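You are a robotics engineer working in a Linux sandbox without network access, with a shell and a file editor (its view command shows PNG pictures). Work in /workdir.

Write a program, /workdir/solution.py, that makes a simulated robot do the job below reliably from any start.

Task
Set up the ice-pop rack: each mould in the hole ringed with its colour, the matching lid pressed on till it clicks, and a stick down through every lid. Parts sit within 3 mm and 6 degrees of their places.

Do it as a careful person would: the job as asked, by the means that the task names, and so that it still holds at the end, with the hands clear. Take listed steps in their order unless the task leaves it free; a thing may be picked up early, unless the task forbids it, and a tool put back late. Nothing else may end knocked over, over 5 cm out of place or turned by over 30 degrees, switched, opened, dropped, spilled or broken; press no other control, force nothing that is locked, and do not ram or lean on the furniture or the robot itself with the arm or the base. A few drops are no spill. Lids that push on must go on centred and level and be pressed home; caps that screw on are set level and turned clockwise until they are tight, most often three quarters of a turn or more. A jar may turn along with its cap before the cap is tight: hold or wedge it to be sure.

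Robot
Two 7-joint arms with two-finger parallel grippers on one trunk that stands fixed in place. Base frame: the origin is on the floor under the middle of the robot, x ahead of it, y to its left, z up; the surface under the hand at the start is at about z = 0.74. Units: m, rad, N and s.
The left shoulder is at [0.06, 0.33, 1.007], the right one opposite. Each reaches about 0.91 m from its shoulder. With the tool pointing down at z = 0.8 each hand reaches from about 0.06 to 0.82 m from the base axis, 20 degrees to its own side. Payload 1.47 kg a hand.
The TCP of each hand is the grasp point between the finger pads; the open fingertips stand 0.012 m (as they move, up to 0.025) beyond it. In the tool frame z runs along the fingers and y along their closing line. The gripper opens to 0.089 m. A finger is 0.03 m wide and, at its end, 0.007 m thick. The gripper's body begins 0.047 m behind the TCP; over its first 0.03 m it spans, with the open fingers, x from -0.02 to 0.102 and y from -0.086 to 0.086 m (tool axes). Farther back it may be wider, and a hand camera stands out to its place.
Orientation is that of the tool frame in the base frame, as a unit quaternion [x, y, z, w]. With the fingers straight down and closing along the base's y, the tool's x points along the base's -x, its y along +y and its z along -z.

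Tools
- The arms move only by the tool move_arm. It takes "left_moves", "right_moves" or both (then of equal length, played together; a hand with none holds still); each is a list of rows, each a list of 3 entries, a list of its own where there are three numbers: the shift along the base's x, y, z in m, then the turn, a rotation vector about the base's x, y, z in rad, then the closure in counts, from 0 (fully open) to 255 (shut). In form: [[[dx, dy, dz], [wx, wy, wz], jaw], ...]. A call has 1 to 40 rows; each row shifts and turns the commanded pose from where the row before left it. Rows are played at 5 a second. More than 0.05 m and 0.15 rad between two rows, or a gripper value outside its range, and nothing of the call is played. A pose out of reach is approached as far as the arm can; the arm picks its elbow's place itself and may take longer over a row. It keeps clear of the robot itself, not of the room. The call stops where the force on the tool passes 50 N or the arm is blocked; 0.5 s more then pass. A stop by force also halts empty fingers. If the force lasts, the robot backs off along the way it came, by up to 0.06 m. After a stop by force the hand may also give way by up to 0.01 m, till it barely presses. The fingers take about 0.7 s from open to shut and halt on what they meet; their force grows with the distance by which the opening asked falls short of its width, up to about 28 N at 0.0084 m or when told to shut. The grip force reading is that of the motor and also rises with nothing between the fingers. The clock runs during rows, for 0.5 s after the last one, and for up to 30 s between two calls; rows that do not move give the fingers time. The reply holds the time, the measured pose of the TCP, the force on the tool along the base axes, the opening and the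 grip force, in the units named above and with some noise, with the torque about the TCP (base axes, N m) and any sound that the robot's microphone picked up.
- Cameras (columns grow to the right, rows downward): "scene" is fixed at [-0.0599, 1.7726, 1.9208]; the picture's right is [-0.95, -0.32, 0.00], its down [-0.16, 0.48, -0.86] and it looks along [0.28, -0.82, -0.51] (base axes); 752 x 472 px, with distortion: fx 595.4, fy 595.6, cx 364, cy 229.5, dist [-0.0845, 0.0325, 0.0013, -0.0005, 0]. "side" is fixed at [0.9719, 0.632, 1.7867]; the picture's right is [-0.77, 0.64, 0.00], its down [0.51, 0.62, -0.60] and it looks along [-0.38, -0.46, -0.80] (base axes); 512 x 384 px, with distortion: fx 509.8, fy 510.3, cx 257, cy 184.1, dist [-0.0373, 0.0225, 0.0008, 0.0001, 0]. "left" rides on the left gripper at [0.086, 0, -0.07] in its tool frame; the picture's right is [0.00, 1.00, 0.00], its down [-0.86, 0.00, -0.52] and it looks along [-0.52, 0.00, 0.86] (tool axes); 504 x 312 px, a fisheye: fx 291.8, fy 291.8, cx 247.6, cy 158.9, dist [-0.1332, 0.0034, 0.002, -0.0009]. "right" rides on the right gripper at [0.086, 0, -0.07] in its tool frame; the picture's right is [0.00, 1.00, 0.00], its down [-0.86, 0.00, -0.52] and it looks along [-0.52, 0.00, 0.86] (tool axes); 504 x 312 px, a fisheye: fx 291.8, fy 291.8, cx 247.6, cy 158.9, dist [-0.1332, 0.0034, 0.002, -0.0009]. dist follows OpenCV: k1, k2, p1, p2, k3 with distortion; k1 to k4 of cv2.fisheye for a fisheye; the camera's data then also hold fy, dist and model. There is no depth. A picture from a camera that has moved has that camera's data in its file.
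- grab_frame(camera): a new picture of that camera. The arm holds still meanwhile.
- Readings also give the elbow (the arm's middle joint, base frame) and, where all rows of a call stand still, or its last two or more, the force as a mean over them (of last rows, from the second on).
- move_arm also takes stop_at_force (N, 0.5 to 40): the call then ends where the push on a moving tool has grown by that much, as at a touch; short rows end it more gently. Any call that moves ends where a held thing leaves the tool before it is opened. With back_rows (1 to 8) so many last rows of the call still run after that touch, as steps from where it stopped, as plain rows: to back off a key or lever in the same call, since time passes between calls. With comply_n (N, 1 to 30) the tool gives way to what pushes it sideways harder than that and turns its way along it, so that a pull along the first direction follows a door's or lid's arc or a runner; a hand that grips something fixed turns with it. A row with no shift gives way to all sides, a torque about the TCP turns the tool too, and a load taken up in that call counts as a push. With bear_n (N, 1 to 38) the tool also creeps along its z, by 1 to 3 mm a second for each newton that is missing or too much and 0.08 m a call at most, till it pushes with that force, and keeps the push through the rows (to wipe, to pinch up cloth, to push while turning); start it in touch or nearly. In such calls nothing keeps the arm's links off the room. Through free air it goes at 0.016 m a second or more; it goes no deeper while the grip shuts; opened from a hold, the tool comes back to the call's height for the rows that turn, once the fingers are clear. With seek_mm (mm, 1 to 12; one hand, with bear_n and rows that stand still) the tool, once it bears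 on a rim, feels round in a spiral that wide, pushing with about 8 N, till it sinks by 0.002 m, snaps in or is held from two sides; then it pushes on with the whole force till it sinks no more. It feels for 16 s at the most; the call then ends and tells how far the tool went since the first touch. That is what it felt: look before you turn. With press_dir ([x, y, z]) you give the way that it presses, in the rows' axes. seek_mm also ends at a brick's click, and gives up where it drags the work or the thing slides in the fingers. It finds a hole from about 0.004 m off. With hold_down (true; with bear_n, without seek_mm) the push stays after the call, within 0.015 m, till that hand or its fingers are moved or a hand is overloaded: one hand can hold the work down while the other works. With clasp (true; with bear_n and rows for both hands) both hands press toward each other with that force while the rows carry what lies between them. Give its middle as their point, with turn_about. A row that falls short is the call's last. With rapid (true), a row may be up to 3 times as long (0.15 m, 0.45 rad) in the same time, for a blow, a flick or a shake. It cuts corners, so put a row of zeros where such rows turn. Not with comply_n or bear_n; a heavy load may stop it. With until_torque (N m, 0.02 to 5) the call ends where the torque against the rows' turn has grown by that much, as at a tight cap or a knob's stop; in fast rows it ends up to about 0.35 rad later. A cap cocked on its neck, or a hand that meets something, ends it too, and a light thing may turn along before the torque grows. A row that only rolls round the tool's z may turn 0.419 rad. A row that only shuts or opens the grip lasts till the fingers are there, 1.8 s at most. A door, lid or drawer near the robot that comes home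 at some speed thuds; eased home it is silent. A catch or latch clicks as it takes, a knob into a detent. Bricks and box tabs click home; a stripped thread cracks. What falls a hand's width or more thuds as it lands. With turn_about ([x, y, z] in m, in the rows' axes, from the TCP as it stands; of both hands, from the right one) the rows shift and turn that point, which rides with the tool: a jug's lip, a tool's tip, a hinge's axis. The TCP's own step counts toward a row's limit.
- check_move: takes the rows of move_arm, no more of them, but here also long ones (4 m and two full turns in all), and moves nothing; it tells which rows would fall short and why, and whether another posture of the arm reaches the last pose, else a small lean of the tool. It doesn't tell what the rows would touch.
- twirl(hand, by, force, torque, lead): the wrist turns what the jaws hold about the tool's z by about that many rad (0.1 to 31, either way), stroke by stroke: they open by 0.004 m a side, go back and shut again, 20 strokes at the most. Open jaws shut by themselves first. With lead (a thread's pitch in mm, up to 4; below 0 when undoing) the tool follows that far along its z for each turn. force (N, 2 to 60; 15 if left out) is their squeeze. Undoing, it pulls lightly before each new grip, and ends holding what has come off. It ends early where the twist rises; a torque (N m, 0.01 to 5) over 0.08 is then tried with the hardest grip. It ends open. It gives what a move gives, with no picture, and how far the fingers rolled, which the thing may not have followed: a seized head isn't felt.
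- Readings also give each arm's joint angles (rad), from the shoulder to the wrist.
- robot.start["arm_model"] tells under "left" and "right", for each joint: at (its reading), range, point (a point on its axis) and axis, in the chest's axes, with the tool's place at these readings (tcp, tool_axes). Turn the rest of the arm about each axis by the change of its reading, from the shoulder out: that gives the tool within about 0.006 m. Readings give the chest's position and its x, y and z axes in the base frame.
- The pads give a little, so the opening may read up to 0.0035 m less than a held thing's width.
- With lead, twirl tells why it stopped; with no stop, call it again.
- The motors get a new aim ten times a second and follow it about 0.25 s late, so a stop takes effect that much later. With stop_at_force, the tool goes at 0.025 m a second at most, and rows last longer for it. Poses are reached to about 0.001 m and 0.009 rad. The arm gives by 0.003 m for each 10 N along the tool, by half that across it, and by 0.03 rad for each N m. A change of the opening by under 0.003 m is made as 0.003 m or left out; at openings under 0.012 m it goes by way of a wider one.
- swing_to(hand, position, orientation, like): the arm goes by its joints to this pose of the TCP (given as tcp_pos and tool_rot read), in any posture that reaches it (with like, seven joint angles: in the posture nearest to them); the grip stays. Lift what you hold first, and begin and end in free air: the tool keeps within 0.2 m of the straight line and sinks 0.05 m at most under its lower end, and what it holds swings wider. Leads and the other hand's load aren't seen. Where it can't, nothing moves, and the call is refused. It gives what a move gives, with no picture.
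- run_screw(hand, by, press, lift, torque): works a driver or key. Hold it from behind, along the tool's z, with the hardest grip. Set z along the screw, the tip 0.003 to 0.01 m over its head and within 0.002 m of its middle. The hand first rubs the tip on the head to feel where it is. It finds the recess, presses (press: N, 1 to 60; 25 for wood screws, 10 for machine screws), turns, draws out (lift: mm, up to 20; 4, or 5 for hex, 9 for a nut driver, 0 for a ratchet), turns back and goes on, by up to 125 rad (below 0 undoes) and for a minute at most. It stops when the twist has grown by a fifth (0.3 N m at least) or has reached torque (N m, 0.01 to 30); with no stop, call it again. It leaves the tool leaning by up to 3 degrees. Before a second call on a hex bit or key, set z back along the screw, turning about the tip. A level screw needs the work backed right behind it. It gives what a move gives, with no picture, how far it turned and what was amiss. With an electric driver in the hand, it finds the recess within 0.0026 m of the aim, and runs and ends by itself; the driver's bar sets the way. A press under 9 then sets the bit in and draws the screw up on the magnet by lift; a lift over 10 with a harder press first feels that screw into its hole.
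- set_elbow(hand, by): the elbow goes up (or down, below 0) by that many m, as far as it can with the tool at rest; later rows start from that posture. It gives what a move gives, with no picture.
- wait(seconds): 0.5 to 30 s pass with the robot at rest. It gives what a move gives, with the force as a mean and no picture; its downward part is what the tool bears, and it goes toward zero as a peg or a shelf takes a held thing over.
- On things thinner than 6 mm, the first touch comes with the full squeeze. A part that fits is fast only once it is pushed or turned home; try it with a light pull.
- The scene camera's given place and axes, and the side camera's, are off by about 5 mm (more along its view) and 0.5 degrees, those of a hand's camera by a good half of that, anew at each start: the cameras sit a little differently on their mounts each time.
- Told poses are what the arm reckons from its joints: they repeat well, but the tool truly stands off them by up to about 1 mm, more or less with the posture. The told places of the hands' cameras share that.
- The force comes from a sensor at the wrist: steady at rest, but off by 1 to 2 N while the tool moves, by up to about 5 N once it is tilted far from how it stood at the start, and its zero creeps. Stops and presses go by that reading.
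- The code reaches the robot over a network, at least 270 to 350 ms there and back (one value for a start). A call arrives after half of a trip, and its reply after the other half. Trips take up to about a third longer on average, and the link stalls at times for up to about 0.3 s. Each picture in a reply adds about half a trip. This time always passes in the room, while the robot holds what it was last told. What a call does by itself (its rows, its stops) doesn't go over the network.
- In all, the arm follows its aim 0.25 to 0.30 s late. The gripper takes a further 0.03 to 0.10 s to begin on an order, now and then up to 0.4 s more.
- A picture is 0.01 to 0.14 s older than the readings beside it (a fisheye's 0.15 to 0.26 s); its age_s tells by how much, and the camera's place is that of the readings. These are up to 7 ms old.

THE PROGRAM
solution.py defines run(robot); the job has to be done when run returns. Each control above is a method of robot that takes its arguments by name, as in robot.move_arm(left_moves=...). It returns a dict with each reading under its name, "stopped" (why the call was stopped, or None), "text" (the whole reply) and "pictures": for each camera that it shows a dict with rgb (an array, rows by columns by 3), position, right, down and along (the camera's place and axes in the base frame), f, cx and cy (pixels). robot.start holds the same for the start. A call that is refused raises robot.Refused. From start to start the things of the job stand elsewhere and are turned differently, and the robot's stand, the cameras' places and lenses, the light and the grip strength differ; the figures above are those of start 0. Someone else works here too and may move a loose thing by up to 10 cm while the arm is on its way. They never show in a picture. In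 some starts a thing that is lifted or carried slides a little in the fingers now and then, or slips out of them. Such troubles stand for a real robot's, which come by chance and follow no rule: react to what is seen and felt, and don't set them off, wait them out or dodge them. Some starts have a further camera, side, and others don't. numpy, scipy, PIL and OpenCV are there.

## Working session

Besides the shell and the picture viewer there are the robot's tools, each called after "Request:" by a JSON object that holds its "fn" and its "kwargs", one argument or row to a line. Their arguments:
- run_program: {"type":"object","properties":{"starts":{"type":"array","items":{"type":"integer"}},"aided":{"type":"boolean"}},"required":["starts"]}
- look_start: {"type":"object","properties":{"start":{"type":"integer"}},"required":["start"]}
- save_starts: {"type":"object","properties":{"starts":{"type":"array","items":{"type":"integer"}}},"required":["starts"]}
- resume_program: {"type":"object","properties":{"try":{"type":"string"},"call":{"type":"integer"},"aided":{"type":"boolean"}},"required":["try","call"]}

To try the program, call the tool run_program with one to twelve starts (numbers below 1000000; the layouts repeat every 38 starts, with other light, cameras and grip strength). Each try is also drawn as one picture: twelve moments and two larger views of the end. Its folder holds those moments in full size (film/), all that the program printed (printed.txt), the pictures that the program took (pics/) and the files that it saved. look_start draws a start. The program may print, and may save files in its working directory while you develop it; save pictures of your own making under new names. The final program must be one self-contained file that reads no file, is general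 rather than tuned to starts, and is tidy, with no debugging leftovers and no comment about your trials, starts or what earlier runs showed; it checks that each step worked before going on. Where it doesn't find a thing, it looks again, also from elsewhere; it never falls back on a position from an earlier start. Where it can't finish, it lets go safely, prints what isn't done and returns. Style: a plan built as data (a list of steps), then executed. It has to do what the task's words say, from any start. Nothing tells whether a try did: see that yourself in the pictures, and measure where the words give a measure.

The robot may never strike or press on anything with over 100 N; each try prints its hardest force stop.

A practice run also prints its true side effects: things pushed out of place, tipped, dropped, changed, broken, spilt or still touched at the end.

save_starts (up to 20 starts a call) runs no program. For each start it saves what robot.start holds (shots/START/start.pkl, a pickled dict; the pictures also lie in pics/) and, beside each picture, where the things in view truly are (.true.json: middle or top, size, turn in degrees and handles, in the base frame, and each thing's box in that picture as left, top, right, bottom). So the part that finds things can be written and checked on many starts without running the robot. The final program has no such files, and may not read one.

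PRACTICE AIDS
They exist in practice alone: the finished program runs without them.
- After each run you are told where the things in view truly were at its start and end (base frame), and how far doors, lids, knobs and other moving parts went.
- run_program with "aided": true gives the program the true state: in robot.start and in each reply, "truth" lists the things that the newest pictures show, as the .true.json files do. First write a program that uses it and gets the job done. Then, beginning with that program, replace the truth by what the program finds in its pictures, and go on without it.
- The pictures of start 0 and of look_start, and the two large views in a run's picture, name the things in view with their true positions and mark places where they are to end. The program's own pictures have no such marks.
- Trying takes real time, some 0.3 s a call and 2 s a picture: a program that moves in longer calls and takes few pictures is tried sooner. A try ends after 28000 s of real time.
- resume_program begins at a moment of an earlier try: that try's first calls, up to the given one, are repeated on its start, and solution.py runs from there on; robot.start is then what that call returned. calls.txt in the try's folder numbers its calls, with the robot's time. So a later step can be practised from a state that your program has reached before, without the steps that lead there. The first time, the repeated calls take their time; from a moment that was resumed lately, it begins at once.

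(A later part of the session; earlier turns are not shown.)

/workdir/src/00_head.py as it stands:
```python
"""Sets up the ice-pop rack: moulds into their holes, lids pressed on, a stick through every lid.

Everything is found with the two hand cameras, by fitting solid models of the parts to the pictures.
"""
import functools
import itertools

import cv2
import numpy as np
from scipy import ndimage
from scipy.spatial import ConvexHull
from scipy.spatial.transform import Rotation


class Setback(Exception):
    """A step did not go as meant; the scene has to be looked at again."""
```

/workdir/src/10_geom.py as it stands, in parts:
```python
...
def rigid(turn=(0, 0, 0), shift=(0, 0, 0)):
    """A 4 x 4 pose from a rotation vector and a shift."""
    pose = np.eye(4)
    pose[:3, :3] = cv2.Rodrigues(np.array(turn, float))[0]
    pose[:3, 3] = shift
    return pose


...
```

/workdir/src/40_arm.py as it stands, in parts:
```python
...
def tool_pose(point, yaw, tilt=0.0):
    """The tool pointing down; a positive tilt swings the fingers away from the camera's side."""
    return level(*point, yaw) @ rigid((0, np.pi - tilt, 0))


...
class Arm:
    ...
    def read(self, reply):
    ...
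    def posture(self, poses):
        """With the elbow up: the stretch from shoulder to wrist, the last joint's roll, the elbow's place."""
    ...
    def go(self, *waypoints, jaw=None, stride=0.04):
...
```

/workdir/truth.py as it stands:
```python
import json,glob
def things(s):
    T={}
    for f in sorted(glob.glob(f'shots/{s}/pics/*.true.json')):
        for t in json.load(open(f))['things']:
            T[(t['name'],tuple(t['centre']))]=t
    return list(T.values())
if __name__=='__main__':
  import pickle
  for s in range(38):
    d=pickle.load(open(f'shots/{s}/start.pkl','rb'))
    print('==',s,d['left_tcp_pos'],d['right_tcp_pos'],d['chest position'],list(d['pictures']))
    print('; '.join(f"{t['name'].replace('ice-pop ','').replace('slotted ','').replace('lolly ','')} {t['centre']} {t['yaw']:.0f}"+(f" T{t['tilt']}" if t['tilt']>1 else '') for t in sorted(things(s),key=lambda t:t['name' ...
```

View /workdir/v/a.png

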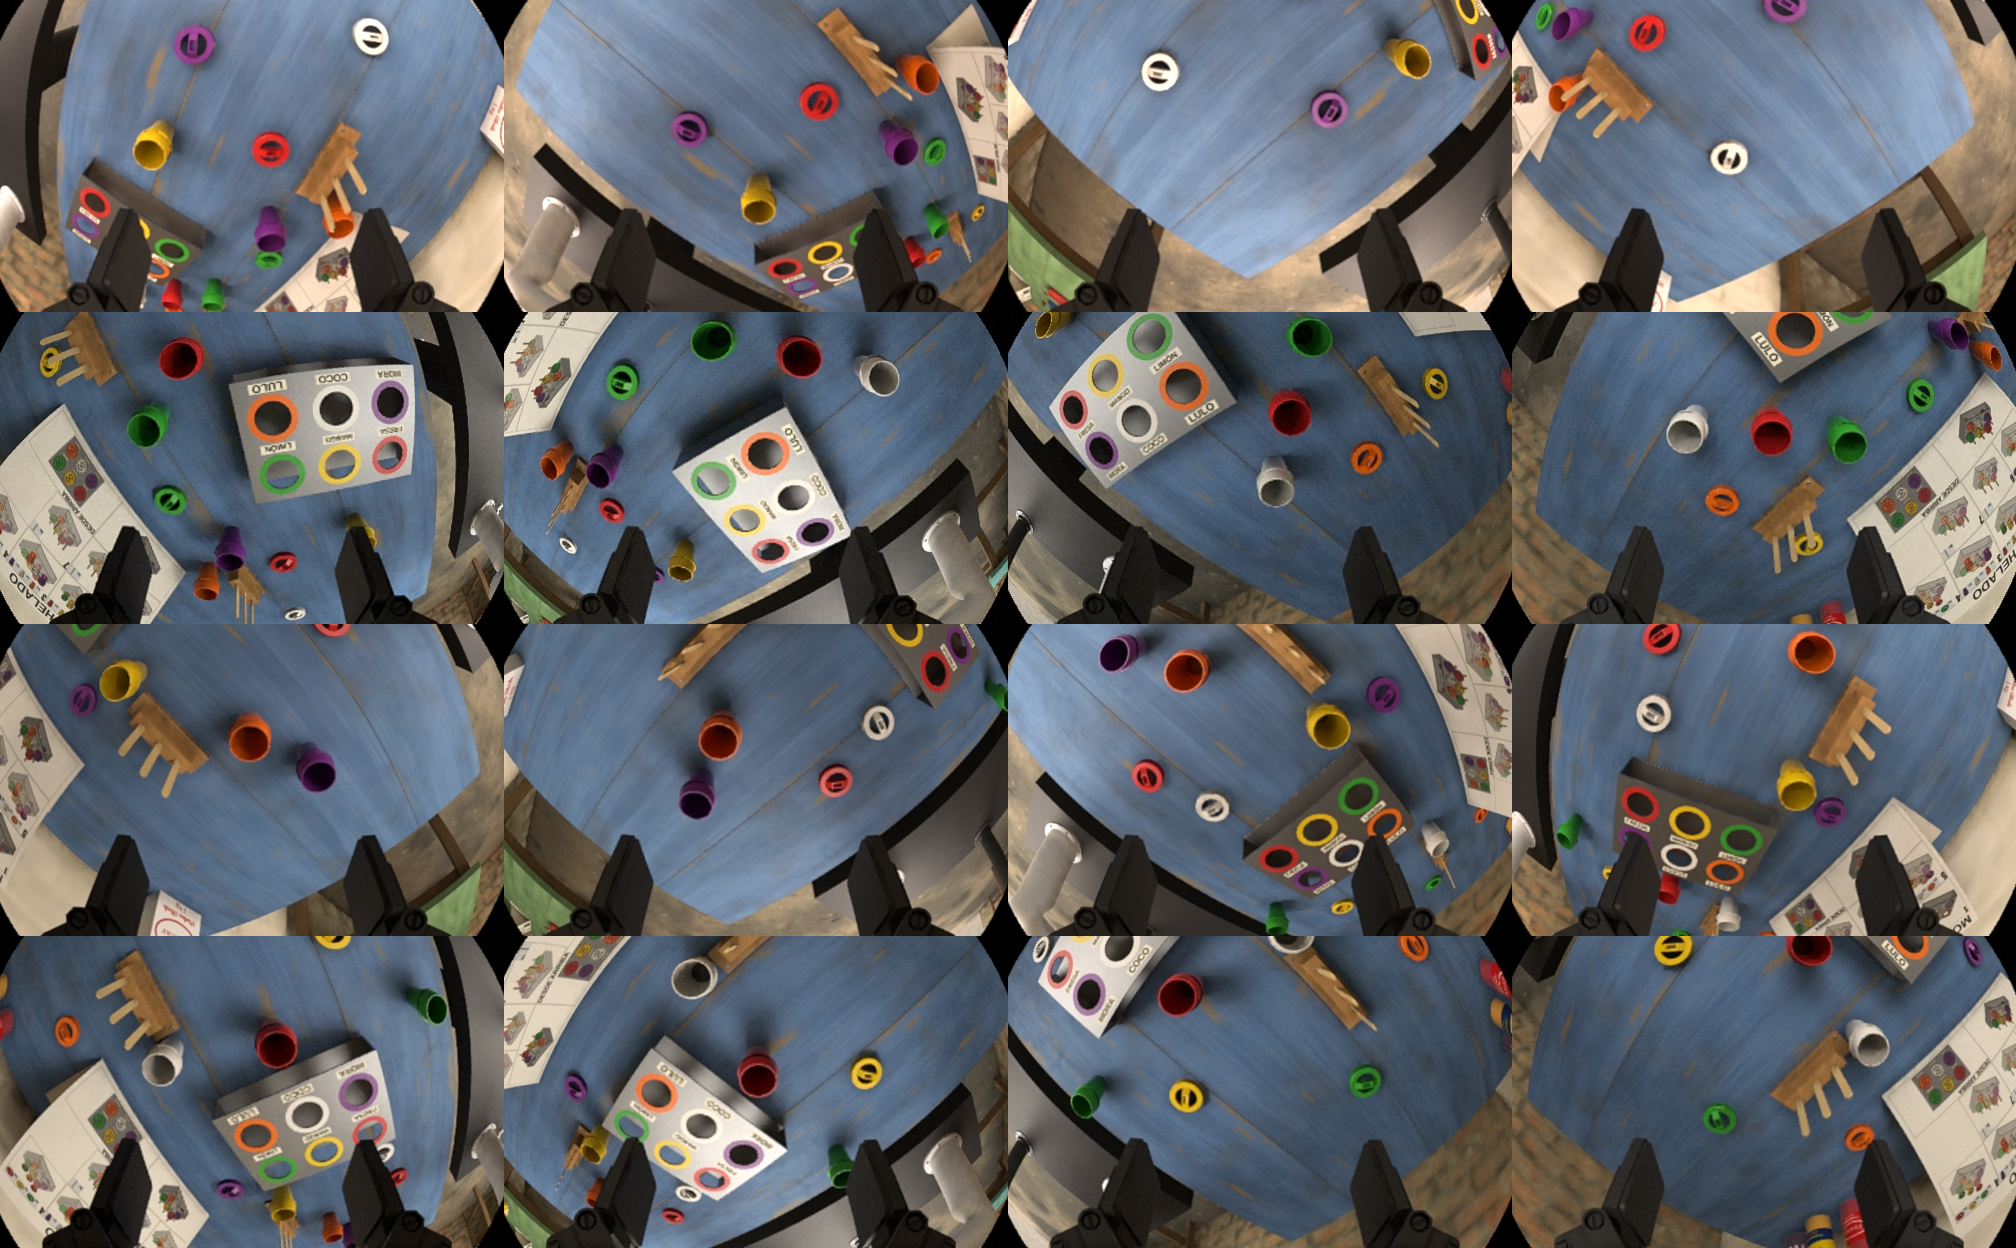

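```bash
cd /workdir && cat > surv.py <<'E'
import pickle
def camera_pose(picture):
    axes = np.array([picture["right"], picture["down"], picture["along"]]).T
    return rigid(Rotation.from_matrix(axes).as_rotvec(), picture["position"])

def run(robot):
    arms=[Arm(robot,s) for s in('left','right')]
    rec=[]; log=open('log.txt','w')
    for a in arms: rec.append(dict(side=a.side,pic=robot.start['pictures'][a.side],pose=a.pose,opening=a.opening,truth=robot.start.get('truth')))
    S=[(0.58,0.17,1.05,35,0),(0.56,0.15,1.05,125,0),(0.58,0.15,1.05,215,0),(0.54,0.17,1.05,295,0)]
    a=arms[1]; a.go(tool_pose((0.40,0.50*a.sign,1.05),a.sign*np.radians(27+(70 if (a.roll-np.pi)*a.sign<0 else -70))))
    for a in arms:
        for x,y,z,yaw,tilt in (S if (a.roll-np.pi)*a.sign<0 else S[::-1]):
            P=tool_pose((x,y*a.sign,z),np.radians(yaw*a.sign),np.radians(tilt))
            a.go(P)
            st,ro,el=a.posture(a.pose)
            print(a.side,yaw,'roll',np.degrees([ro,a.roll]).round(1),'elbow',np.round((a.elbow-el)*1000),file=log)
            if el[2]-a.elbow[2]>0.015:
                r=robot.set_elbow(hand=a.side,by=float(el[2]-a.elbow[2])); a.read(r)
                print('   set',r['t'],r['stopped'],r['text'][:100].split('\n')[0],np.round((a.pose-P)[:3,3]*1000,1),'roll',np.degrees([ro,a.roll]).round(1),'elbow',np.round((a.elbow-el)*1000),file=log)
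            g=robot.grab_frame(camera=a.side); p=g['pictures'][a.side]
            rec.append(dict(side=a.side,pic=p,pose=a.pose,opening=a.opening,truth=g.get('truth')))
        a.go(tool_pose((0.40,0.50*a.sign,1.05),np.pi))
    log.close()
    pickle.dump(dict(start={k:v for k,v in robot.start.items() if k!='pictures'},views=rec),open('survey.pkl','wb'))
E
cat src/00_head.py src/10_geom.py src/40_arm.py surv.py > solution.py
python - <<'E'
from truth import things
import numpy as np
for s in range(38):
    T=things(s); r=[t for t in T if 'rack' in t['name']][0]
    st=sorted([t['centre'][:2] for t in T if 'stick' in t['name']],key=lambda c:c[1])
    far=max(min(np.hypot(t['centre'][0]-.06,t['centre'][1]-y) for y in(.33,-.33)) for t in T if 'lid' in t['name'] or 'mould' in t['name'])
    print(s,r['centre'][:2],r['yaw'],st[1],st[-2],round(far,3),end=' | ' if s%2==0 else '\n')
E
```

```text
0 [0.482, 0.042] 160.0 [0.672, -0.247] [0.672, 0.289] 0.691 | 1 [0.477, -0.033] 88.0 [0.672, -0.297] [0.672, 0.239] 0.73
2 [0.435, -0.07] -106.0 [0.672, -0.297] [0.672, 0.239] 0.67 | 3 [0.534, -0.022] 2.0 [0.672, -0.297] [0.672, 0.239] 0.631
4 [0.458, -0.026] 179.0 [0.672, -0.297] [0.672, 0.239] 0.728 | 5 [0.62, -0.06] -94.0 [0.722, -0.347] [0.722, 0.189] 0.788
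6 [0.619, -0.05] -169.0 [0.672, -0.297] [0.672, 0.239] 0.715 | 7 [0.463, -0.128] -14.0 [0.722, -0.397] [0.722, 0.139] 0.758
8 [0.621, -0.028] 24.0 [0.672, -0.297] [0.672, 0.239] 0.753 | 9 [0.457, 0.008] -26.0 [0.672, -0.247] [0.672, 0.289] 0.811
10 [0.56, 0.077] -85.0 [0.672, -0.197] [0.672, 0.339] 0.717 | 11 [0.566, 0.02] -90.0 [0.672, -0.247] [0.672, 0.289] 0.68
12 [0.516, -0.044] -89.0 [0.672, -0.297] [0.672, 0.239] 0.818 | 13 [0.567, -0.006] -97.0 [0.672, -0.297] [0.672, 0.239] 0.695
14 [0.62, -0.034] -90.0 [0.722, -0.297] [0.722, 0.239] 0.753 | 15 [0.623, -0.137] -87.0 [0.722, -0.397] [0.722, 0.139] 0.777
16 [0.458, 0.045] -3.0 [0.672, -0.247] [0.672, 0.289] 0.701 | 17 [0.564, 0.005] 166.0 [0.722, -0.247] [0.722, 0.289] 0.802
18 [0.538, -0.013] 10.0 [0.672, -0.297] [0.672, 0.239] 0.728 | 19 [0.616, -0.08] -90.0 [0.722, -0.347] [0.722, 0.189] 0.772
20 [0.566, -0.03] -90.0 [0.672, -0.297] [0.672, 0.239] 0.69 | 21 [0.589, 0.073] -4.0 [0.672, -0.197] [0.672, 0.339] 0.705
22 [0.616, -0.08] -90.0 [0.722, -0.347] [0.722, 0.189] 0.711 | 23 [0.502, -0.087] -170.0 [0.722, -0.347] [0.722, 0.189] 0.754
24 [0.58, -0.145] 178.0 [0.722, -0.397] [0.722, 0.139] 0.75 | 25 [0.411, 0.085] 112.0 [0.672, -0.297] [0.672, 0.239] 0.738
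26 [0.409, -0.043] 25.0 [0.672, -0.297] [0.672, 0.239] 0.727 | 27 [0.606, 0.004] -92.0 [0.672, -0.247] [0.672, 0.289] 0.709
28 [0.671, 0.035] -118.0 [0.722, -0.197] [0.722, 0.339] 0.726 | 29 [0.533, -0.004] 5.0 [0.672, -0.297] [0.672, 0.239] 0.724
30 [0.659, -0.152] -79.0 [0.722, -0.397] [0.722, 0.139] 0.775 | 31 [0.477, -0.169] -7.0 [0.672, -0.397] [0.672, 0.139] 0.768
32 [0.571, -0.058] -89.0 [0.672, -0.297] [0.672, 0.239] 0.735 | 33 [0.49, -0.119] -178.0 [0.722, -0.347] [0.722, 0.189] 0.802
34 [0.649, -0.024] 6.0 [0.722, -0.247] [0.722, 0.289] 0.784 | 35 [0.615, 0.001] 3.0 [0.672, -0.297] [0.672, 0.239] 0.694
36 [0.616, 0.07] -90.0 [0.722, -0.197] [0.722, 0.339] 0.858 | 37 [0.566, -0.13] -90.0 [0.672, -0.363] [0.672, 0.139] 0.737
```

Request:
{"fn": "run_program", "kwargs": {
  "starts": [5,7,9,12,15,17,25,28,30,31,33,36],
  "aided": true
}}

```text
start 5: the program ran to its end; ended at 48 s after 19 calls; force stops 0; side effects: none; picture: runs/007_start5/film.png
truly, at the start (base frame, m): ice-pop rack middle [0.62, -0.06, 0.77], turned -94.0 degrees; red ice-pop mould middle [0.482, -0.224, 0.777], turned -97.0 degrees; lolly stick middle [0.722, 0.223, 0.807], turned -90.0 degrees; yellow ice-pop mould middle [0.787, 0.14, 0.777], turned 178.0 degrees; lolly stick middle [0.722, 0.189, 0.807], turned -90.0 degrees; green ice-pop mould middle [0.791, -0.274, 0.777], turned 3.0 degrees; lolly stick middle [0.722, 0.155, 0.807], turned -90.0 degrees; purple ice-pop mould middle [0.761, 0.3, 0.777], turned 89.0 degrees; lolly stick middle [0.722, -0.313, 0.807], turned -90.0 degrees; white ice-pop mould middle [0.775, -0.161, 0.777], turned 115.0 degrees; lolly stick middle [0.722, -0.347, 0.807], turned -90.0 degrees; orange ice-pop mould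 middle [0.779, 0.007, 0.777], turned -40.0 degrees; lolly stick middle [0.722, -0.381, 0.807], turned -90.0 degrees; red slotted lid middle [0.441, -0.097, 0.749], turned 10.0 degrees; yellow slotted lid middle [0.625, -0.349, 0.749], turned -29.0 degrees; green slotted lid middle [0.592, -0.244, 0.749], turned -129.0 degrees
truly, at the end (base frame, m): ice-pop rack middle [0.62, -0.06, 0.77], turned -94.0 degrees; red ice-pop mould middle [0.482, -0.224, 0.777], turned -97.0 degrees; lolly stick middle [0.722, 0.223, 0.807], turned -90.0 degrees; yellow ice-pop mould middle [0.787, 0.14, 0.777], turned 178.0 degrees; lolly stick middle [0.722, 0.189, 0.807], turned -90.0 degrees; green ice-pop mould middle [0.791, -0.274, 0.777], turned 3.0 degrees; lolly stick middle [0.722, 0.155, 0.807], turned -90.0 degrees; purple ice-pop mould middle [0.761, 0.3, 0.777], turned 89.0 degrees; lolly stick middle [0.722, -0.313, 0.807], turned -90.0 degrees; white ice-pop mould middle [0.775, -0.161, 0.777], turned 115.0 degrees; lolly stick middle [0.722, -0.347, 0.807], turned -90.0 degrees; orange ice-pop mould middle [0.779, 0.007, 0.777], turned -40.0 degrees; lolly stick middle [0.722, -0.381, 0.807], turned -90.0 degrees; red slotted lid middle [0.441, -0.097, 0.749], turned 10.0 degrees; yellow slotted lid middle [0.625, -0.349, 0.749], turned -29.0 degrees; green slotted lid middle [0.592, -0.244, 0.749], turned -129.0 degrees

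start 7: the program ran to its end; ended at 48 s after 19 calls; force stops 0; side effects: none; picture: runs/007_start7/film.png
truly, at the start (base frame, m): ice-pop rack middle [0.463, -0.128, 0.77], turned -14.0 degrees; red ice-pop mould middle [0.595, -0.296, 0.777], turned -99.0 degrees; lolly stick middle [0.722, 0.173, 0.807], turned -90.0 degrees; yellow ice-pop mould middle [0.472, 0.083, 0.777], turned -179.0 degrees; lolly stick middle [0.722, 0.139, 0.807], turned -90.0 degrees; green ice-pop mould middle [0.678, -0.241, 0.777], turned -104.0 degrees; lolly stick middle [0.722, 0.105, 0.807], turned -90.0 degrees; purple ice-pop mould middle [0.686, 0.007, 0.777], turned 60.0 degrees; lolly stick middle [0.722, -0.363, 0.807], turned -90.0 degrees; white ice-pop mould middle [0.512, -0.361, 0.777], turned -156.0 degrees; lolly stick middle [0.722, -0.397, 0.807], turned -90.0 degrees; orange ice-pop mould middle [0.774, 0.076, 0.777], turned -107.0 degrees; lolly stick middle [0.722, -0.431, 0.807], turned -90.0 degrees; red slotted lid middle [0.63, 0.122, 0.749], turned 23.0 degrees; yellow slotted lid middle [0.811, -0.434, 0.749], turned -58.0 degrees; green slotted lid middle [0.744, -0.103, 0.749], turned -161.0 degrees
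truly, at the end (base frame, m): ice-pop rack middle [0.463, -0.128, 0.77], turned -14.0 degrees; red ice-pop mould middle [0.595, -0.296, 0.777], turned -99.0 degrees; lolly stick middle [0.722, 0.173, 0.807], turned -90.0 degrees; yellow ice-pop mould middle [0.472, 0.083, 0.777], turned -179.0 degrees; lolly stick middle [0.722, 0.139, 0.807], turned -90.0 degrees; green ice-pop mould middle [0.678, -0.241, 0.777], turned -104.0 degrees; lolly stick middle [0.722, 0.105, 0.807], turned -90.0 degrees; purple ice-pop mould middle [0.686, 0.007, 0.777], turned 60.0 degrees; lolly stick middle [0.722, -0.363, 0.807], turned -90.0 degrees; white ice-pop mould middle [0.512, -0.361, 0.777], turned -156.0 degrees; lolly stick middle [0.722, -0.397, 0.807], turned -90.0 degrees; orange ice-pop mould middle [0.774, 0.076, 0.777], turned -107.0 degrees; lolly stick middle [0.722, -0.431, 0.807], turned -90.0 degrees; red slotted lid middle [0.63, 0.122, 0.749], turned 23.0 degrees; yellow slotted lid middle [0.811, -0.434, 0.749], turned -58.0 degrees; green slotted lid middle [0.744, -0.103, 0.749], turned -161.0 degrees

start 9: the program ran to its end; ended at 50 s after 21 calls; force stops 0; side effects: none; picture: runs/007_start9/film.png
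truly, at the start (base frame, m): ice-pop rack middle [0.457, 0.008, 0.77], turned -26.0 degrees; red ice-pop mould middle [0.539, -0.294, 0.777], turned 56.0 degrees; lolly stick middle [0.672, 0.323, 0.807], turned -90.0 degrees; yellow ice-pop mould middle [0.717, 0.114, 0.777], turned 67.0 degrees; lolly stick middle [0.672, 0.289, 0.807], turned -90.0 degrees; green ice-pop mould middle [0.537, -0.197, 0.777], turned -96.0 degrees; lolly stick middle [0.672, 0.255, 0.807], turned -90.0 degrees; purple ice-pop mould middle [0.806, 0.413, 0.777], turned 81.0 degrees; lolly stick middle [0.672, -0.213, 0.807], turned -90.0 degrees; white ice-pop mould middle [0.87, -0.29, 0.777], turned -80.0 degrees; lolly stick middle [0.672, -0.247, 0.807], turned -90.0 degrees; orange ice-pop mould middle [0.591, 0.359, 0.777], turned -105.0 degrees; lolly stick middle [0.672, -0.281, 0.807], turned -90.0 degrees; red slotted lid middle [0.343, 0.237, 0.749], turned -94.0 degrees; yellow slotted lid middle [0.541, -0.416, 0.749], turned 50.0 degrees; green slotted lid middle [0.303, -0.208, 0.749], turned 89.0 degrees
truly, at the end (base frame, m): ice-pop rack middle [0.457, 0.008, 0.77], turned -26.0 degrees; red ice-pop mould middle [0.539, -0.294, 0.777], turned 56.0 degrees; lolly stick middle [0.672, 0.323, 0.807], turned -90.0 degrees; yellow ice-pop mould middle [0.717, 0.114, 0.777], turned 67.0 degrees; lolly stick middle [0.672, 0.289, 0.807], turned -90.0 degrees; green ice-pop mould middle [0.537, -0.197, 0.777], turned -96.0 degrees; lolly stick middle [0.672, 0.255, 0.807], turned -90.0 degrees; purple ice-pop mould middle [0.806, 0.413, 0.777], turned 81.0 degrees; lolly stick middle [0.672, -0.213, 0.807], turned -90.0 degrees; white ice-pop mould middle [0.87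, -0.29, 0.777], turned -80.0 degrees; lolly stick middle [0.672, -0.247, 0.807], turned -90.0 degrees; orange ice-pop mould middle [0.591, 0.359, 0.777], turned -105.0 degrees; lolly stick middle [0.672, -0.281, 0.807], turned -90.0 degrees; red slotted lid middle [0.343, 0.237, 0.749], turned -94.0 degrees; yellow slotted lid middle [0.541, -0.416, 0.749], turned 50.0 degrees; green slotted lid middle [0.303, -0.208, 0.749], turned 89.0 degrees

start 12: the program ran to its end; ended at 52 s after 21 calls; force stops 0; side effects: none; picture: runs/007_start12/film.png
truly, at the start (base frame, m): ice-pop rack middle [0.516, -0.044, 0.77], turned -89.0 degrees; red ice-pop mould middle [0.736, -0.375, 0.777], turned -118.0 degrees; lolly stick middle [0.672, 0.273, 0.807], turned -90.0 degrees; yellow ice-pop mould middle [0.871, 0.222, 0.777], turned 42.0 degrees; lolly stick middle [0.672, 0.239, 0.807], turned -90.0 degrees; green ice-pop mould middle [0.643, -0.464, 0.777], turned 58.0 degrees; lolly stick middle [0.672, 0.205, 0.807], turned -90.0 degrees; purple ice-pop mould middle [0.506, 0.268, 0.777], turned 93.0 degrees; lolly stick middle [0.672, -0.263, 0.807], turned -90.0 degrees; white ice-pop mould middle [0.591, -0.243, 0.777], turned -71.0 degrees; lolly stick middle [0.672, -0.297, 0.807], turned -90.0 degrees; orange ice-pop mould middle [0.574, 0.184, 0.777], turned 14.0 degrees; lolly stick middle [0.672, -0.331, 0.807], turned -90.0 degrees; red slotted lid middle [0.374, 0.121, 0.749], turned 138.0 degrees; yellow slotted lid middle [0.376, -0.262, 0.749], turned 48.0 degrees; green slotted lid middle [0.719, -0.049, 0.749], turned 171.0 degrees
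truly, at the end (base frame, m): ice-pop rack middle [0.516, -0.044, 0.77], turned -89.0 degrees; red ice-pop mould middle [0.736, -0.375, 0.777], turned -118.0 degrees; lolly stick middle [0.672, 0.273, 0.807], turned -90.0 degrees; yellow ice-pop mould middle [0.871, 0.222, 0.777], turned 42.0 degrees; lolly stick middle [0.672, 0.239, 0.807], turned -90.0 degrees; green ice-pop mould middle [0.643, -0.464, 0.777], turned 58.0 degrees; lolly stick middle [0.672, 0.205, 0.807], turned -90.0 degrees; purple ice-pop mould middle [0.506, 0.268, 0.777], turned 93.0 degrees; lolly stick middle [0.672, -0.263, 0.807], turned -90.0 degrees; white ice-pop mould middle [0.591, -0.243, 0.777], turned -71.0 degrees; lolly stick middle [0.672, -0.297, 0.807], turned -90.0 degrees; orange ice-pop mould middle [0.574, 0.184, 0.777], turned 14.0 degrees; lolly stick middle [0.672, -0.331, 0.807], turned -90.0 degrees; red slotted lid middle [0.374, 0.121, 0.749], turned 138.0 degrees; yellow slotted lid middle [0.376, -0.262, 0.749], turned 48.0 degrees; green slotted lid middle [0.719, -0.049, 0.749], turned 171.0 degrees

start 15: the program ran to its end; ended at 51 s after 21 calls; force stops 0; side effects: none; picture: runs/007_start15/film.png
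truly, at the start (base frame, m): ice-pop rack middle [0.623, -0.137, 0.77], turned -87.0 degrees; red ice-pop mould middle [0.606, -0.495, 0.777], turned 168.0 degrees; lolly stick middle [0.722, 0.173, 0.807], turned -90.0 degrees; yellow ice-pop mould middle [0.551, 0.128, 0.777], turned -132.0 degrees; lolly stick middle [0.722, 0.139, 0.807], turned -90.0 degrees; green ice-pop mould middle [0.622, -0.609, 0.777], turned 149.0 degrees; lolly stick middle [0.722, 0.105, 0.807], turned -90.0 degrees; purple ice-pop mould middle [0.769, 0.011, 0.777], turned 41.0 degrees; lolly stick middle [0.722, -0.363, 0.807], turned -90.0 degrees; white ice-pop mould middle [0.4, -0.512, 0.777], turned -47.0 degrees; lolly stick middle [0.722, -0.397, 0.807], turned -90.0 degrees; orange ice-pop mould middle [0.59, 0.305, 0.777], turned -143.0 degrees; lolly stick middle [0.722, -0.431, 0.807], turned -90.0 degrees; red slotted lid middle [0.635, 0.206, 0.749], turned -97.0 degrees; yellow slotted lid middle [0.778, -0.252, 0.749], turned 157.0 degrees; green slotted lid middle [0.767, -0.532, 0.749], turned -8.0 degrees
truly, at the end (base frame, m): ice-pop rack middle [0.623, -0.137, 0.77], turned -87.0 degrees; red ice-pop mould middle [0.606, -0.495, 0.777], turned 168.0 degrees; lolly stick middle [0.722, 0.173, 0.807], turned -90.0 degrees; yellow ice-pop mould middle [0.551, 0.128, 0.777], turned -132.0 degrees; lolly stick middle [0.722, 0.139, 0.807], turned -90.0 degrees; green ice-pop mould middle [0.622, -0.609, 0.777], turned 149.0 degrees; lolly stick middle [0.722, 0.105, 0.807], turned -90.0 degrees; purple ice-pop mould middle [0.769, 0.011, 0.777], turned 41.0 degrees; lolly stick middle [0.722, -0.363, 0.807], turned -90.0 degrees; white ice-pop mould middle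 [0.4, -0.512, 0.777], turned -47.0 degrees; lolly stick middle [0.722, -0.397, 0.807], turned -90.0 degrees; orange ice-pop mould middle [0.59, 0.305, 0.777], turned -143.0 degrees; lolly stick middle [0.722, -0.431, 0.807], turned -90.0 degrees; red slotted lid middle [0.635, 0.206, 0.749], turned -97.0 degrees; yellow slotted lid middle [0.778, -0.252, 0.749], turned 157.0 degrees; green slotted lid middle [0.767, -0.532, 0.749], turned -8.0 degrees

start 17: the program ran to its end; ended at 50 s after 21 calls; force stops 0; side effects: none; picture: runs/007_start17/film.png
truly, at the start (base frame, m): ice-pop rack middle [0.564, 0.005, 0.77], turned 166.0 degrees; red ice-pop mould middle [0.771, -0.247, 0.777], turned 84.0 degrees; lolly stick middle [0.722, 0.323, 0.807], turned -90.0 degrees; yellow ice-pop mould middle [0.439, 0.321, 0.777], turned 164.0 degrees; lolly stick middle [0.722, 0.289, 0.807], turned -90.0 degrees; green ice-pop mould middle [0.643, -0.424, 0.777], turned -9.0 degrees; lolly stick middle [0.722, 0.255, 0.807], turned -90.0 degrees; purple ice-pop mould middle [0.57, 0.497, 0.777], turned -9.0 degrees; lolly stick middle [0.722, -0.213, 0.807], turned -90.0 degrees; white ice-pop mould middle [0.608, -0.319, 0.777], turned -105.0 degrees; lolly stick middle [0.722, -0.247, 0.807], turned -90.0 degrees; orange ice-pop mould middle [0.782, 0.067, 0.777], turned 35.0 degrees; lolly stick middle [0.722, -0.281, 0.807], turned -90.0 degrees; red slotted lid middle [0.862, 0.335, 0.749], turned 170.0 degrees; yellow slotted lid middle [0.439, -0.251, 0.749], turned 178.0 degrees; green slotted lid middle [0.531, -0.176, 0.749], turned -99.0 degrees
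truly, at the end (base frame, m): ice-pop rack middle [0.564, 0.005, 0.77], turned 166.0 degrees; red ice-pop mould middle [0.771, -0.247, 0.777], turned 84.0 degrees; lolly stick middle [0.722, 0.323, 0.807], turned -90.0 degrees; yellow ice-pop mould middle [0.439, 0.321, 0.777], turned 164.0 degrees; lolly stick middle [0.722, 0.289, 0.807], turned -90.0 degrees; green ice-pop mould middle [0.643, -0.424, 0.777], turned -9.0 degrees; lolly stick middle [0.722, 0.255, 0.807], turned -90.0 degrees; purple ice-pop mould middle [0.57, 0.497, 0.777], turned -9.0 degrees; lolly stick middle [0.722, -0.213, 0.807], turned -90.0 degrees; white ice-pop mould middle [0.608, -0.319, 0.777], turned -105.0 degrees; lolly stick middle [0.722, -0.247, 0.807], turned -90.0 degrees; orange ice-pop mould middle [0.782, 0.067, 0.777], turned 35.0 degrees; lolly stick middle [0.722, -0.281, 0.807], turned -90.0 degrees; red slotted lid middle [0.862, 0.335, 0.749], turned 170.0 degrees; yellow slotted lid middle [0.439, -0.251, 0.749], turned 178.0 degrees; green slotted lid middle [0.531, -0.176, 0.749], turned -99.0 degrees

start 25: the program ran to its end; ended at 51 s after 20 calls; force stops 0; side effects: none; picture: runs/007_start25/film.png
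truly, at the start (base frame, m): ice-pop rack middle [0.411, 0.085, 0.77], turned 112.0 degrees; red ice-pop mould middle [0.629, -0.174, 0.777], turned 11.0 degrees; lolly stick middle [0.672, 0.273, 0.807], turned -90.0 degrees; yellow ice-pop mould middle [0.689, 0.368, 0.777], turned -164.0 degrees; lolly stick middle [0.672, 0.239, 0.807], turned -90.0 degrees; green ice-pop mould middle [0.762, -0.102, 0.777], turned 99.0 degrees; lolly stick middle [0.672, 0.205, 0.807], turned -90.0 degrees; purple ice-pop mould middle [0.588, 0.113, 0.777], turned 81.0 degrees; lolly stick middle [0.672, -0.263, 0.807], turned -90.0 degrees; white ice-pop mould middle [0.76, -0.199, 0.777], turned -44.0 degrees; lolly stick middle [0.672, -0.297, 0.807], turned -90.0 degrees; orange ice-pop mould middle [0.463, 0.316, 0.777], turned 97.0 degrees; lolly stick middle [0.672, -0.331, 0.807], turned -90.0 degrees; red slotted lid middle [0.607, 0.416, 0.749], turned 150.0 degrees; yellow slotted lid middle [0.425, -0.122, 0.749], turned -51.0 degrees; green slotted lid middle [0.616, -0.407, 0.749], turned 101.0 degrees
truly, at the end (base frame, m): ice-pop rack middle [0.411, 0.085, 0.77], turned 112.0 degrees; red ice-pop mould middle [0.629, -0.174, 0.777], turned 11.0 degrees; lolly stick middle [0.672, 0.273, 0.807], turned -90.0 degrees; yellow ice-pop mould middle [0.689, 0.368, 0.777], turned -164.0 degrees; lolly stick middle [0.672, 0.239, 0.807], turned -90.0 degrees; green ice-pop mould middle [0.762, -0.102, 0.777], turned 99.0 degrees; lolly stick middle [0.672, 0.205, 0.807], turned -90.0 degrees; purple ice-pop mould middle [0.588, 0.113, 0.777], turned 81.0 degrees; lolly stick middle [0.672, -0.263, 0.807], turned -90.0 degrees; white ice-pop mould middle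 [0.76, -0.199, 0.777], turned -44.0 degrees; lolly stick middle [0.672, -0.297, 0.807], turned -90.0 degrees; orange ice-pop mould middle [0.463, 0.316, 0.777], turned 97.0 degrees; lolly stick middle [0.672, -0.331, 0.807], turned -90.0 degrees; red slotted lid middle [0.607, 0.416, 0.749], turned 150.0 degrees; yellow slotted lid middle [0.425, -0.122, 0.749], turned -51.0 degrees; green slotted lid middle [0.616, -0.407, 0.749], turned 101.0 degrees

start 28: the program ran to its end; ended at 52 s after 21 calls; force stops 0; side effects: none; picture: runs/007_start28/film.png
truly, at the start (base frame, m): ice-pop rack middle [0.671, 0.035, 0.77], turned -118.0 degrees; red ice-pop mould middle [0.594, -0.245, 0.777], turned -120.0 degrees; lolly stick middle [0.722, 0.373, 0.807], turned -90.0 degrees; yellow ice-pop mould middle [0.726, 0.545, 0.777], turned 15.0 degrees; lolly stick middle [0.722, 0.339, 0.807], turned -90.0 degrees; green ice-pop mould middle [0.782, -0.253, 0.777], turned -55.0 degrees; lolly stick middle [0.722, 0.305, 0.807], turned -90.0 degrees; purple ice-pop mould middle [0.622, 0.375, 0.777], turned -108.0 degrees; lolly stick middle [0.722, -0.163, 0.807], turned -90.0 degrees; white ice-pop mould middle [0.735, -0.396, 0.777], turned 61.0 degrees; lolly stick middle [0.722, -0.197, 0.807], turned -90.0 degrees; orange ice-pop mould middle [0.493, 0.361, 0.777], turned -18.0 degrees; lolly stick middle [0.722, -0.231, 0.807], turned -90.0 degrees; red slotted lid middle [0.412, 0.073, 0.749], turned 18.0 degrees; yellow slotted lid middle [0.636, -0.385, 0.749], turned 131.0 degrees; green slotted lid middle [0.388, -0.052, 0.749], turned -140.0 degrees
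truly, at the end (base frame, m): ice-pop rack middle [0.671, 0.035, 0.77], turned -118.0 degrees; red ice-pop mould middle [0.594, -0.245, 0.777], turned -120.0 degrees; lolly stick middle [0.722, 0.373, 0.807], turned -90.0 degrees; yellow ice-pop mould middle [0.726, 0.545, 0.777], turned 15.0 degrees; lolly stick middle [0.722, 0.339, 0.807], turned -90.0 degrees; green ice-pop mould middle [0.782, -0.253, 0.777], turned -55.0 degrees; lolly stick middle [0.722, 0.305, 0.807], turned -90.0 degrees; purple ice-pop mould middle [0.622, 0.375, 0.777], turned -108.0 degrees; lolly stick middle [0.722, -0.163, 0.807], turned -90.0 degrees; white ice-pop mould middle [0.735, -0.396, 0.777], turned 61.0 degrees; lolly stick middle [0.722, -0.197, 0.807], turned -90.0 degrees; orange ice-pop mould middle [0.493, 0.361, 0.777], turned -18.0 degrees; lolly stick middle [0.722, -0.231, 0.807], turned -90.0 degrees; red slotted lid middle [0.412, 0.073, 0.749], turned 18.0 degrees; yellow slotted lid middle [0.636, -0.385, 0.749], turned 131.0 degrees; green slotted lid middle [0.388, -0.052, 0.749], turned -140.0 degrees

start 30: the program ran to its end; ended at 49 s after 21 calls; force stops 0; side effects: none; picture: runs/007_start30/film.png
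truly, at the start (base frame, m): ice-pop rack middle [0.659, -0.152, 0.77], turned -79.0 degrees; red ice-pop mould middle [0.717, -0.515, 0.777], turned -119.0 degrees; lolly stick middle [0.722, 0.173, 0.807], turned -90.0 degrees; yellow ice-pop mould middle [0.801, 0.104, 0.777], turned 145.0 degrees; lolly stick middle [0.722, 0.139, 0.807], turned -90.0 degrees; green ice-pop mould middle [0.371, -0.16, 0.777], turned 154.0 degrees; lolly stick middle [0.722, 0.105, 0.807], turned -90.0 degrees; purple ice-pop mould middle [0.39, 0.137, 0.777], turned -144.0 degrees; lolly stick middle [0.722, -0.363, 0.807], turned -90.0 degrees; white ice-pop mould middle [0.436, -0.366, 0.777], turned 87.0 degrees; lolly stick middle [0.722, -0.397, 0.807], turned -90.0 degrees; orange ice-pop mould middle [0.627, 0.06, 0.777], turned -111.0 degrees; lolly stick middle [0.722, -0.431, 0.807], turned -90.0 degrees; red slotted lid middle [0.465, -0.033, 0.749], turned -100.0 degrees; yellow slotted lid middle [0.548, -0.459, 0.749], turned 0.0 degrees; green slotted lid middle [0.524, -0.373, 0.749], turned 150.0 degrees
truly, at the end (base frame, m): ice-pop rack middle [0.659, -0.152, 0.77], turned -79.0 degrees; red ice-pop mould middle [0.717, -0.515, 0.777], turned -119.0 degrees; lolly stick middle [0.722, 0.173, 0.807], turned -90.0 degrees; yellow ice-pop mould middle [0.801, 0.104, 0.777], turned 145.0 degrees; lolly stick middle [0.722, 0.139, 0.807], turned -90.0 degrees; green ice-pop mould middle [0.371, -0.16, 0.777], turned 154.0 degrees; lolly stick middle [0.722, 0.105, 0.807], turned -90.0 degrees; purple ice-pop mould middle [0.39, 0.137, 0.777], turned -144.0 degrees; lolly stick middle [0.722, -0.363, 0.807], turned -90.0 degrees; white ice-pop mould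 middle [0.436, -0.366, 0.777], turned 87.0 degrees; lolly stick middle [0.722, -0.397, 0.807], turned -90.0 degrees; orange ice-pop mould middle [0.627, 0.06, 0.777], turned -111.0 degrees; lolly stick middle [0.722, -0.431, 0.807], turned -90.0 degrees; red slotted lid middle [0.465, -0.033, 0.749], turned -100.0 degrees; yellow slotted lid middle [0.548, -0.459, 0.749], turned 0.0 degrees; green slotted lid middle [0.524, -0.373, 0.749], turned 150.0 degrees

start 31: the program ran to its end; ended at 49 s after 21 calls; force stops 0; side effects: none; picture: runs/007_start31/film.png
truly, at the start (base frame, m): ice-pop rack middle [0.477, -0.169, 0.77], turned -7.0 degrees; red ice-pop mould middle [0.818, -0.452, 0.777], turned 29.0 degrees; lolly stick middle [0.672, 0.173, 0.807], turned -90.0 degrees; yellow ice-pop mould middle [0.741, 0.184, 0.777], turned 45.0 degrees; lolly stick middle [0.672, 0.139, 0.807], turned -90.0 degrees; green ice-pop mould middle [0.496, -0.451, 0.777], turned 20.0 degrees; lolly stick middle [0.672, 0.105, 0.807], turned -90.0 degrees; purple ice-pop mould middle [0.346, -0.008, 0.777], turned 22.0 degrees; lolly stick middle [0.672, -0.363, 0.807], turned -90.0 degrees; white ice-pop mould middle [0.674, -0.243, 0.777], turned -146.0 degrees; lolly stick middle [0.672, -0.397, 0.807], turned -90.0 degrees; orange ice-pop mould middle [0.64, -0.001, 0.777], turned -95.0 degrees; lolly stick middle [0.672, -0.431, 0.807], turned -90.0 degrees; red slotted lid middle [0.386, 0.112, 0.749], turned 176.0 degrees; yellow slotted lid middle [0.313, -0.419, 0.749], turned -52.0 degrees; green slotted lid middle [0.523, -0.326, 0.749], turned -46.0 degrees
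truly, at the end (base frame, m): ice-pop rack middle [0.477, -0.169, 0.77], turned -7.0 degrees; red ice-pop mould middle [0.818, -0.452, 0.777], turned 29.0 degrees; lolly stick middle [0.672, 0.173, 0.807], turned -90.0 degrees; yellow ice-pop mould middle [0.741, 0.184, 0.777], turned 45.0 degrees; lolly stick middle [0.672, 0.139, 0.807], turned -90.0 degrees; green ice-pop mould middle [0.496, -0.451, 0.777], turned 20.0 degrees; lolly stick middle [0.672, 0.105, 0.807], turned -90.0 degrees; purple ice-pop mould middle [0.346, -0.008, 0.777], turned 22.0 degrees; lolly stick middle [0.672, -0.363, 0.807], turned -90.0 degrees; white ice-pop mould middle [0.674, -0.243, 0.777], turned -146.0 degrees; lolly stick middle [0.672, -0.397, 0.807], turned -90.0 degrees; orange ice-pop mould middle [0.64, -0.001, 0.777], turned -95.0 degrees; lolly stick middle [0.672, -0.431, 0.807], turned -90.0 degrees; red slotted lid middle [0.386, 0.112, 0.749], turned 176.0 degrees; yellow slotted lid middle [0.313, -0.419, 0.749], turned -52.0 degrees; green slotted lid middle [0.523, -0.326, 0.749], turned -46.0 degrees

start 33: the program ran to its end; ended at 52 s after 22 calls; force stops 0; side effects: none; picture: runs/007_start33/film.png
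truly, at the start (base frame, m): ice-pop rack middle [0.49, -0.119, 0.77], turned -178.0 degrees; red ice-pop mould middle [0.808, -0.214, 0.777], turned -161.0 degrees; lolly stick middle [0.722, 0.223, 0.807], turned -90.0 degrees; yellow ice-pop mould middle [0.427, 0.254, 0.777], turned 62.0 degrees; lolly stick middle [0.722, 0.189, 0.807], turned -90.0 degrees; green ice-pop mould middle [0.668, -0.501, 0.777], turned -45.0 degrees; lolly stick middle [0.722, 0.155, 0.807], turned -90.0 degrees; purple ice-pop mould middle [0.8, 0.022, 0.777], turned -79.0 degrees; lolly stick middle [0.722, -0.313, 0.807], turned -90.0 degrees; white ice-pop mould middle [0.625, -0.344, 0.777], turned 41.0 degrees; lolly stick middle [0.722, -0.347, 0.807], turned -90.0 degrees; orange ice-pop mould middle [0.758, -0.094, 0.777], turned 55.0 degrees; lolly stick middle [0.722, -0.381, 0.807], turned -90.0 degrees; red slotted lid middle [0.459, 0.029, 0.749], turned -5.0 degrees; yellow slotted lid middle [0.483, -0.468, 0.749], turned 89.0 degrees; green slotted lid middle [0.561, 0.054, 0.749], turned 132.0 degrees
truly, at the end (base frame, m): ice-pop rack middle [0.49, -0.119, 0.77], turned -178.0 degrees; red ice-pop mould middle [0.808, -0.214, 0.777], turned -161.0 degrees; lolly stick middle [0.722, 0.223, 0.807], turned -90.0 degrees; yellow ice-pop mould middle [0.427, 0.254, 0.777], turned 62.0 degrees; lolly stick middle [0.722, 0.189, 0.807], turned -90.0 degrees; green ice-pop mould middle [0.668, -0.501, 0.777], turned -45.0 degrees; lolly stick middle [0.722, 0.155, 0.807], turned -90.0 degrees; purple ice-pop mould middle [0.8, 0.022, 0.777], turned -79.0 degrees; lolly stick middle [0.722, -0.313, 0.807], turned -90.0 degrees; white ice-pop mould middle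 [0.625, -0.344, 0.777], turned 41.0 degrees; lolly stick middle [0.722, -0.347, 0.807], turned -90.0 degrees; orange ice-pop mould middle [0.758, -0.094, 0.777], turned 55.0 degrees; lolly stick middle [0.722, -0.381, 0.807], turned -90.0 degrees; red slotted lid middle [0.459, 0.029, 0.749], turned -5.0 degrees; yellow slotted lid middle [0.483, -0.468, 0.749], turned 89.0 degrees; green slotted lid middle [0.561, 0.054, 0.749], turned 132.0 degrees

start 36: the program ran to its end; ended at 49 s after 21 calls; force stops 0; side effects: none; picture: runs/007_start36/film.png
truly, at the start (base frame, m): ice-pop rack middle [0.616, 0.07, 0.77], turned -90.0 degrees; red ice-pop mould middle [0.551, -0.203, 0.777], turned 53.0 degrees; lolly stick middle [0.722, 0.373, 0.807], turned -90.0 degrees; yellow ice-pop mould middle [0.615, 0.281, 0.777], turned 37.0 degrees; lolly stick middle [0.722, 0.339, 0.807], turned -90.0 degrees; green ice-pop mould middle [0.395, -0.192, 0.777], turned -118.0 degrees; lolly stick middle [0.722, 0.305, 0.807], turned -90.0 degrees; purple ice-pop mould middle [0.719, 0.478, 0.777], turned 108.0 degrees; lolly stick middle [0.722, -0.163, 0.807], turned -90.0 degrees; white ice-pop mould middle [0.769, -0.211, 0.777], turned 176.0 degrees; lolly stick middle [0.722, -0.197, 0.807], turned -90.0 degrees; orange ice-pop mould middle [0.419, 0.093, 0.777], turned -62.0 degrees; lolly stick middle [0.722, -0.231, 0.807], turned -90.0 degrees; red slotted lid middle [0.916, 0.279, 0.749], turned -157.0 degrees; yellow slotted lid middle [0.619, -0.344, 0.749], turned 108.0 degrees; green slotted lid middle [0.747, 0.096, 0.749], turned -171.0 degrees
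truly, at the end (base frame, m): ice-pop rack middle [0.616, 0.07, 0.77], turned -90.0 degrees; red ice-pop mould middle [0.551, -0.203, 0.777], turned 53.0 degrees; lolly stick middle [0.722, 0.373, 0.807], turned -90.0 degrees; yellow ice-pop mould middle [0.615, 0.281, 0.777], turned 37.0 degrees; lolly stick middle [0.722, 0.339, 0.807], turned -90.0 degrees; green ice-pop mould middle [0.395, -0.192, 0.777], turned -118.0 degrees; lolly stick middle [0.722, 0.305, 0.807], turned -90.0 degrees; purple ice-pop mould middle [0.719, 0.478, 0.777], turned 108.0 degrees; lolly stick middle [0.722, -0.163, 0.807], turned -90.0 degrees; white ice-pop mould middle [0.769, -0.211, 0.777], turned 176.0 degrees; lolly stick middle [0.722, -0.197, 0.807], turned -90.0 degrees; orange ice-pop mould middle [0.419, 0.093, 0.777], turned -62.0 degrees; lolly stick middle [0.722, -0.231, 0.807], turned -90.0 degrees; red slotted lid middle [0.916, 0.279, 0.749], turned -157.0 degrees; yellow slotted lid middle [0.619, -0.344, 0.749], turned 108.0 degrees; green slotted lid middle [0.747, 0.096, 0.749], turned -171.0 degrees
```

```bash
cd /workdir; cat runs/007_start{5,9,12}/log.txt
```

```text
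left 295 roll [313.6 315.6] elbow [ 4. 11. -1.]
left 215 roll [234.2 239.9] elbow [12. 29. -3.]
left 125 roll [144.6 151.3] elbow [14. 33. -4.]
left 35 roll [52.1 63.8] elbow [ 25.  58. -11.]
right 295 roll [47.  46.3] elbow [ 1. -4. -0.]
right 215 roll [126.  123.6] elbow [  4. -12.  -1.]
right 125 roll [214.9 212.1] elbow [  6. -15.  -1.]
right 35 roll [308.1 303.3] elbow [  9. -24.  -2.]
left 35 roll [52.1 46.1] elbow [ -8. -32.  -2.]
left 125 roll [145.2 137.6] elbow [-13. -40.  -4.]
left 215 roll [233.9 220.6] elbow [-16. -70. -13.]
left 295 roll [312.9 294.8] elbow [ -19. -101.  -23.]
   set 21.4 None t: 21.4 [0.4 0.6 0.1] roll [312.9 304.9] elbow [-13. -47.  -5.]
right 35 roll [307.8 289.3] elbow [ 42. -90. -26.]
   set 31.6 None t: 31.6 [-0.3  0.2 -0.1] roll [307.8 300.5] elbow [ 12. -37.  -3.]
right 125 roll [215.6 206.4] elbow [ 19. -47.  -6.]
right 215 roll [125.8 114.2] elbow [ 25. -56. -10.]
right 295 roll [46.4 41.4] elbow [ 10. -26.  -2.]
left 35 roll [51.7 48.9] elbow [ -4. -15.  -1.]
left 125 roll [145.  141.9] elbow [ -5. -15.  -1.]
left 215 roll [234.1 228. ] elbow [ -9. -31.  -4.]
left 295 roll [313.5 310.3] elbow [ -5. -17.  -1.]
right 35 roll [308.  320.2] elbow [-14.  64. -11.]
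right 125 roll [215.5 234.1] elbow [-21. 101. -26.]
   set 35.7 None t: 35.7 [ 0.5 -0.3  0.3] roll [215.5 223.6] elbow [-12.  44.  -5.]
right 215 roll [125.9 139.9] elbow [-17.  74. -15.]
right 295 roll [46.8 66.1] elbow [-19. 108. -27.]
   set 46.5 None t: 46.5 [-0.6 -0.7  0.3] roll [46.8 54.8] elbow [-11.  44.  -4.]
```

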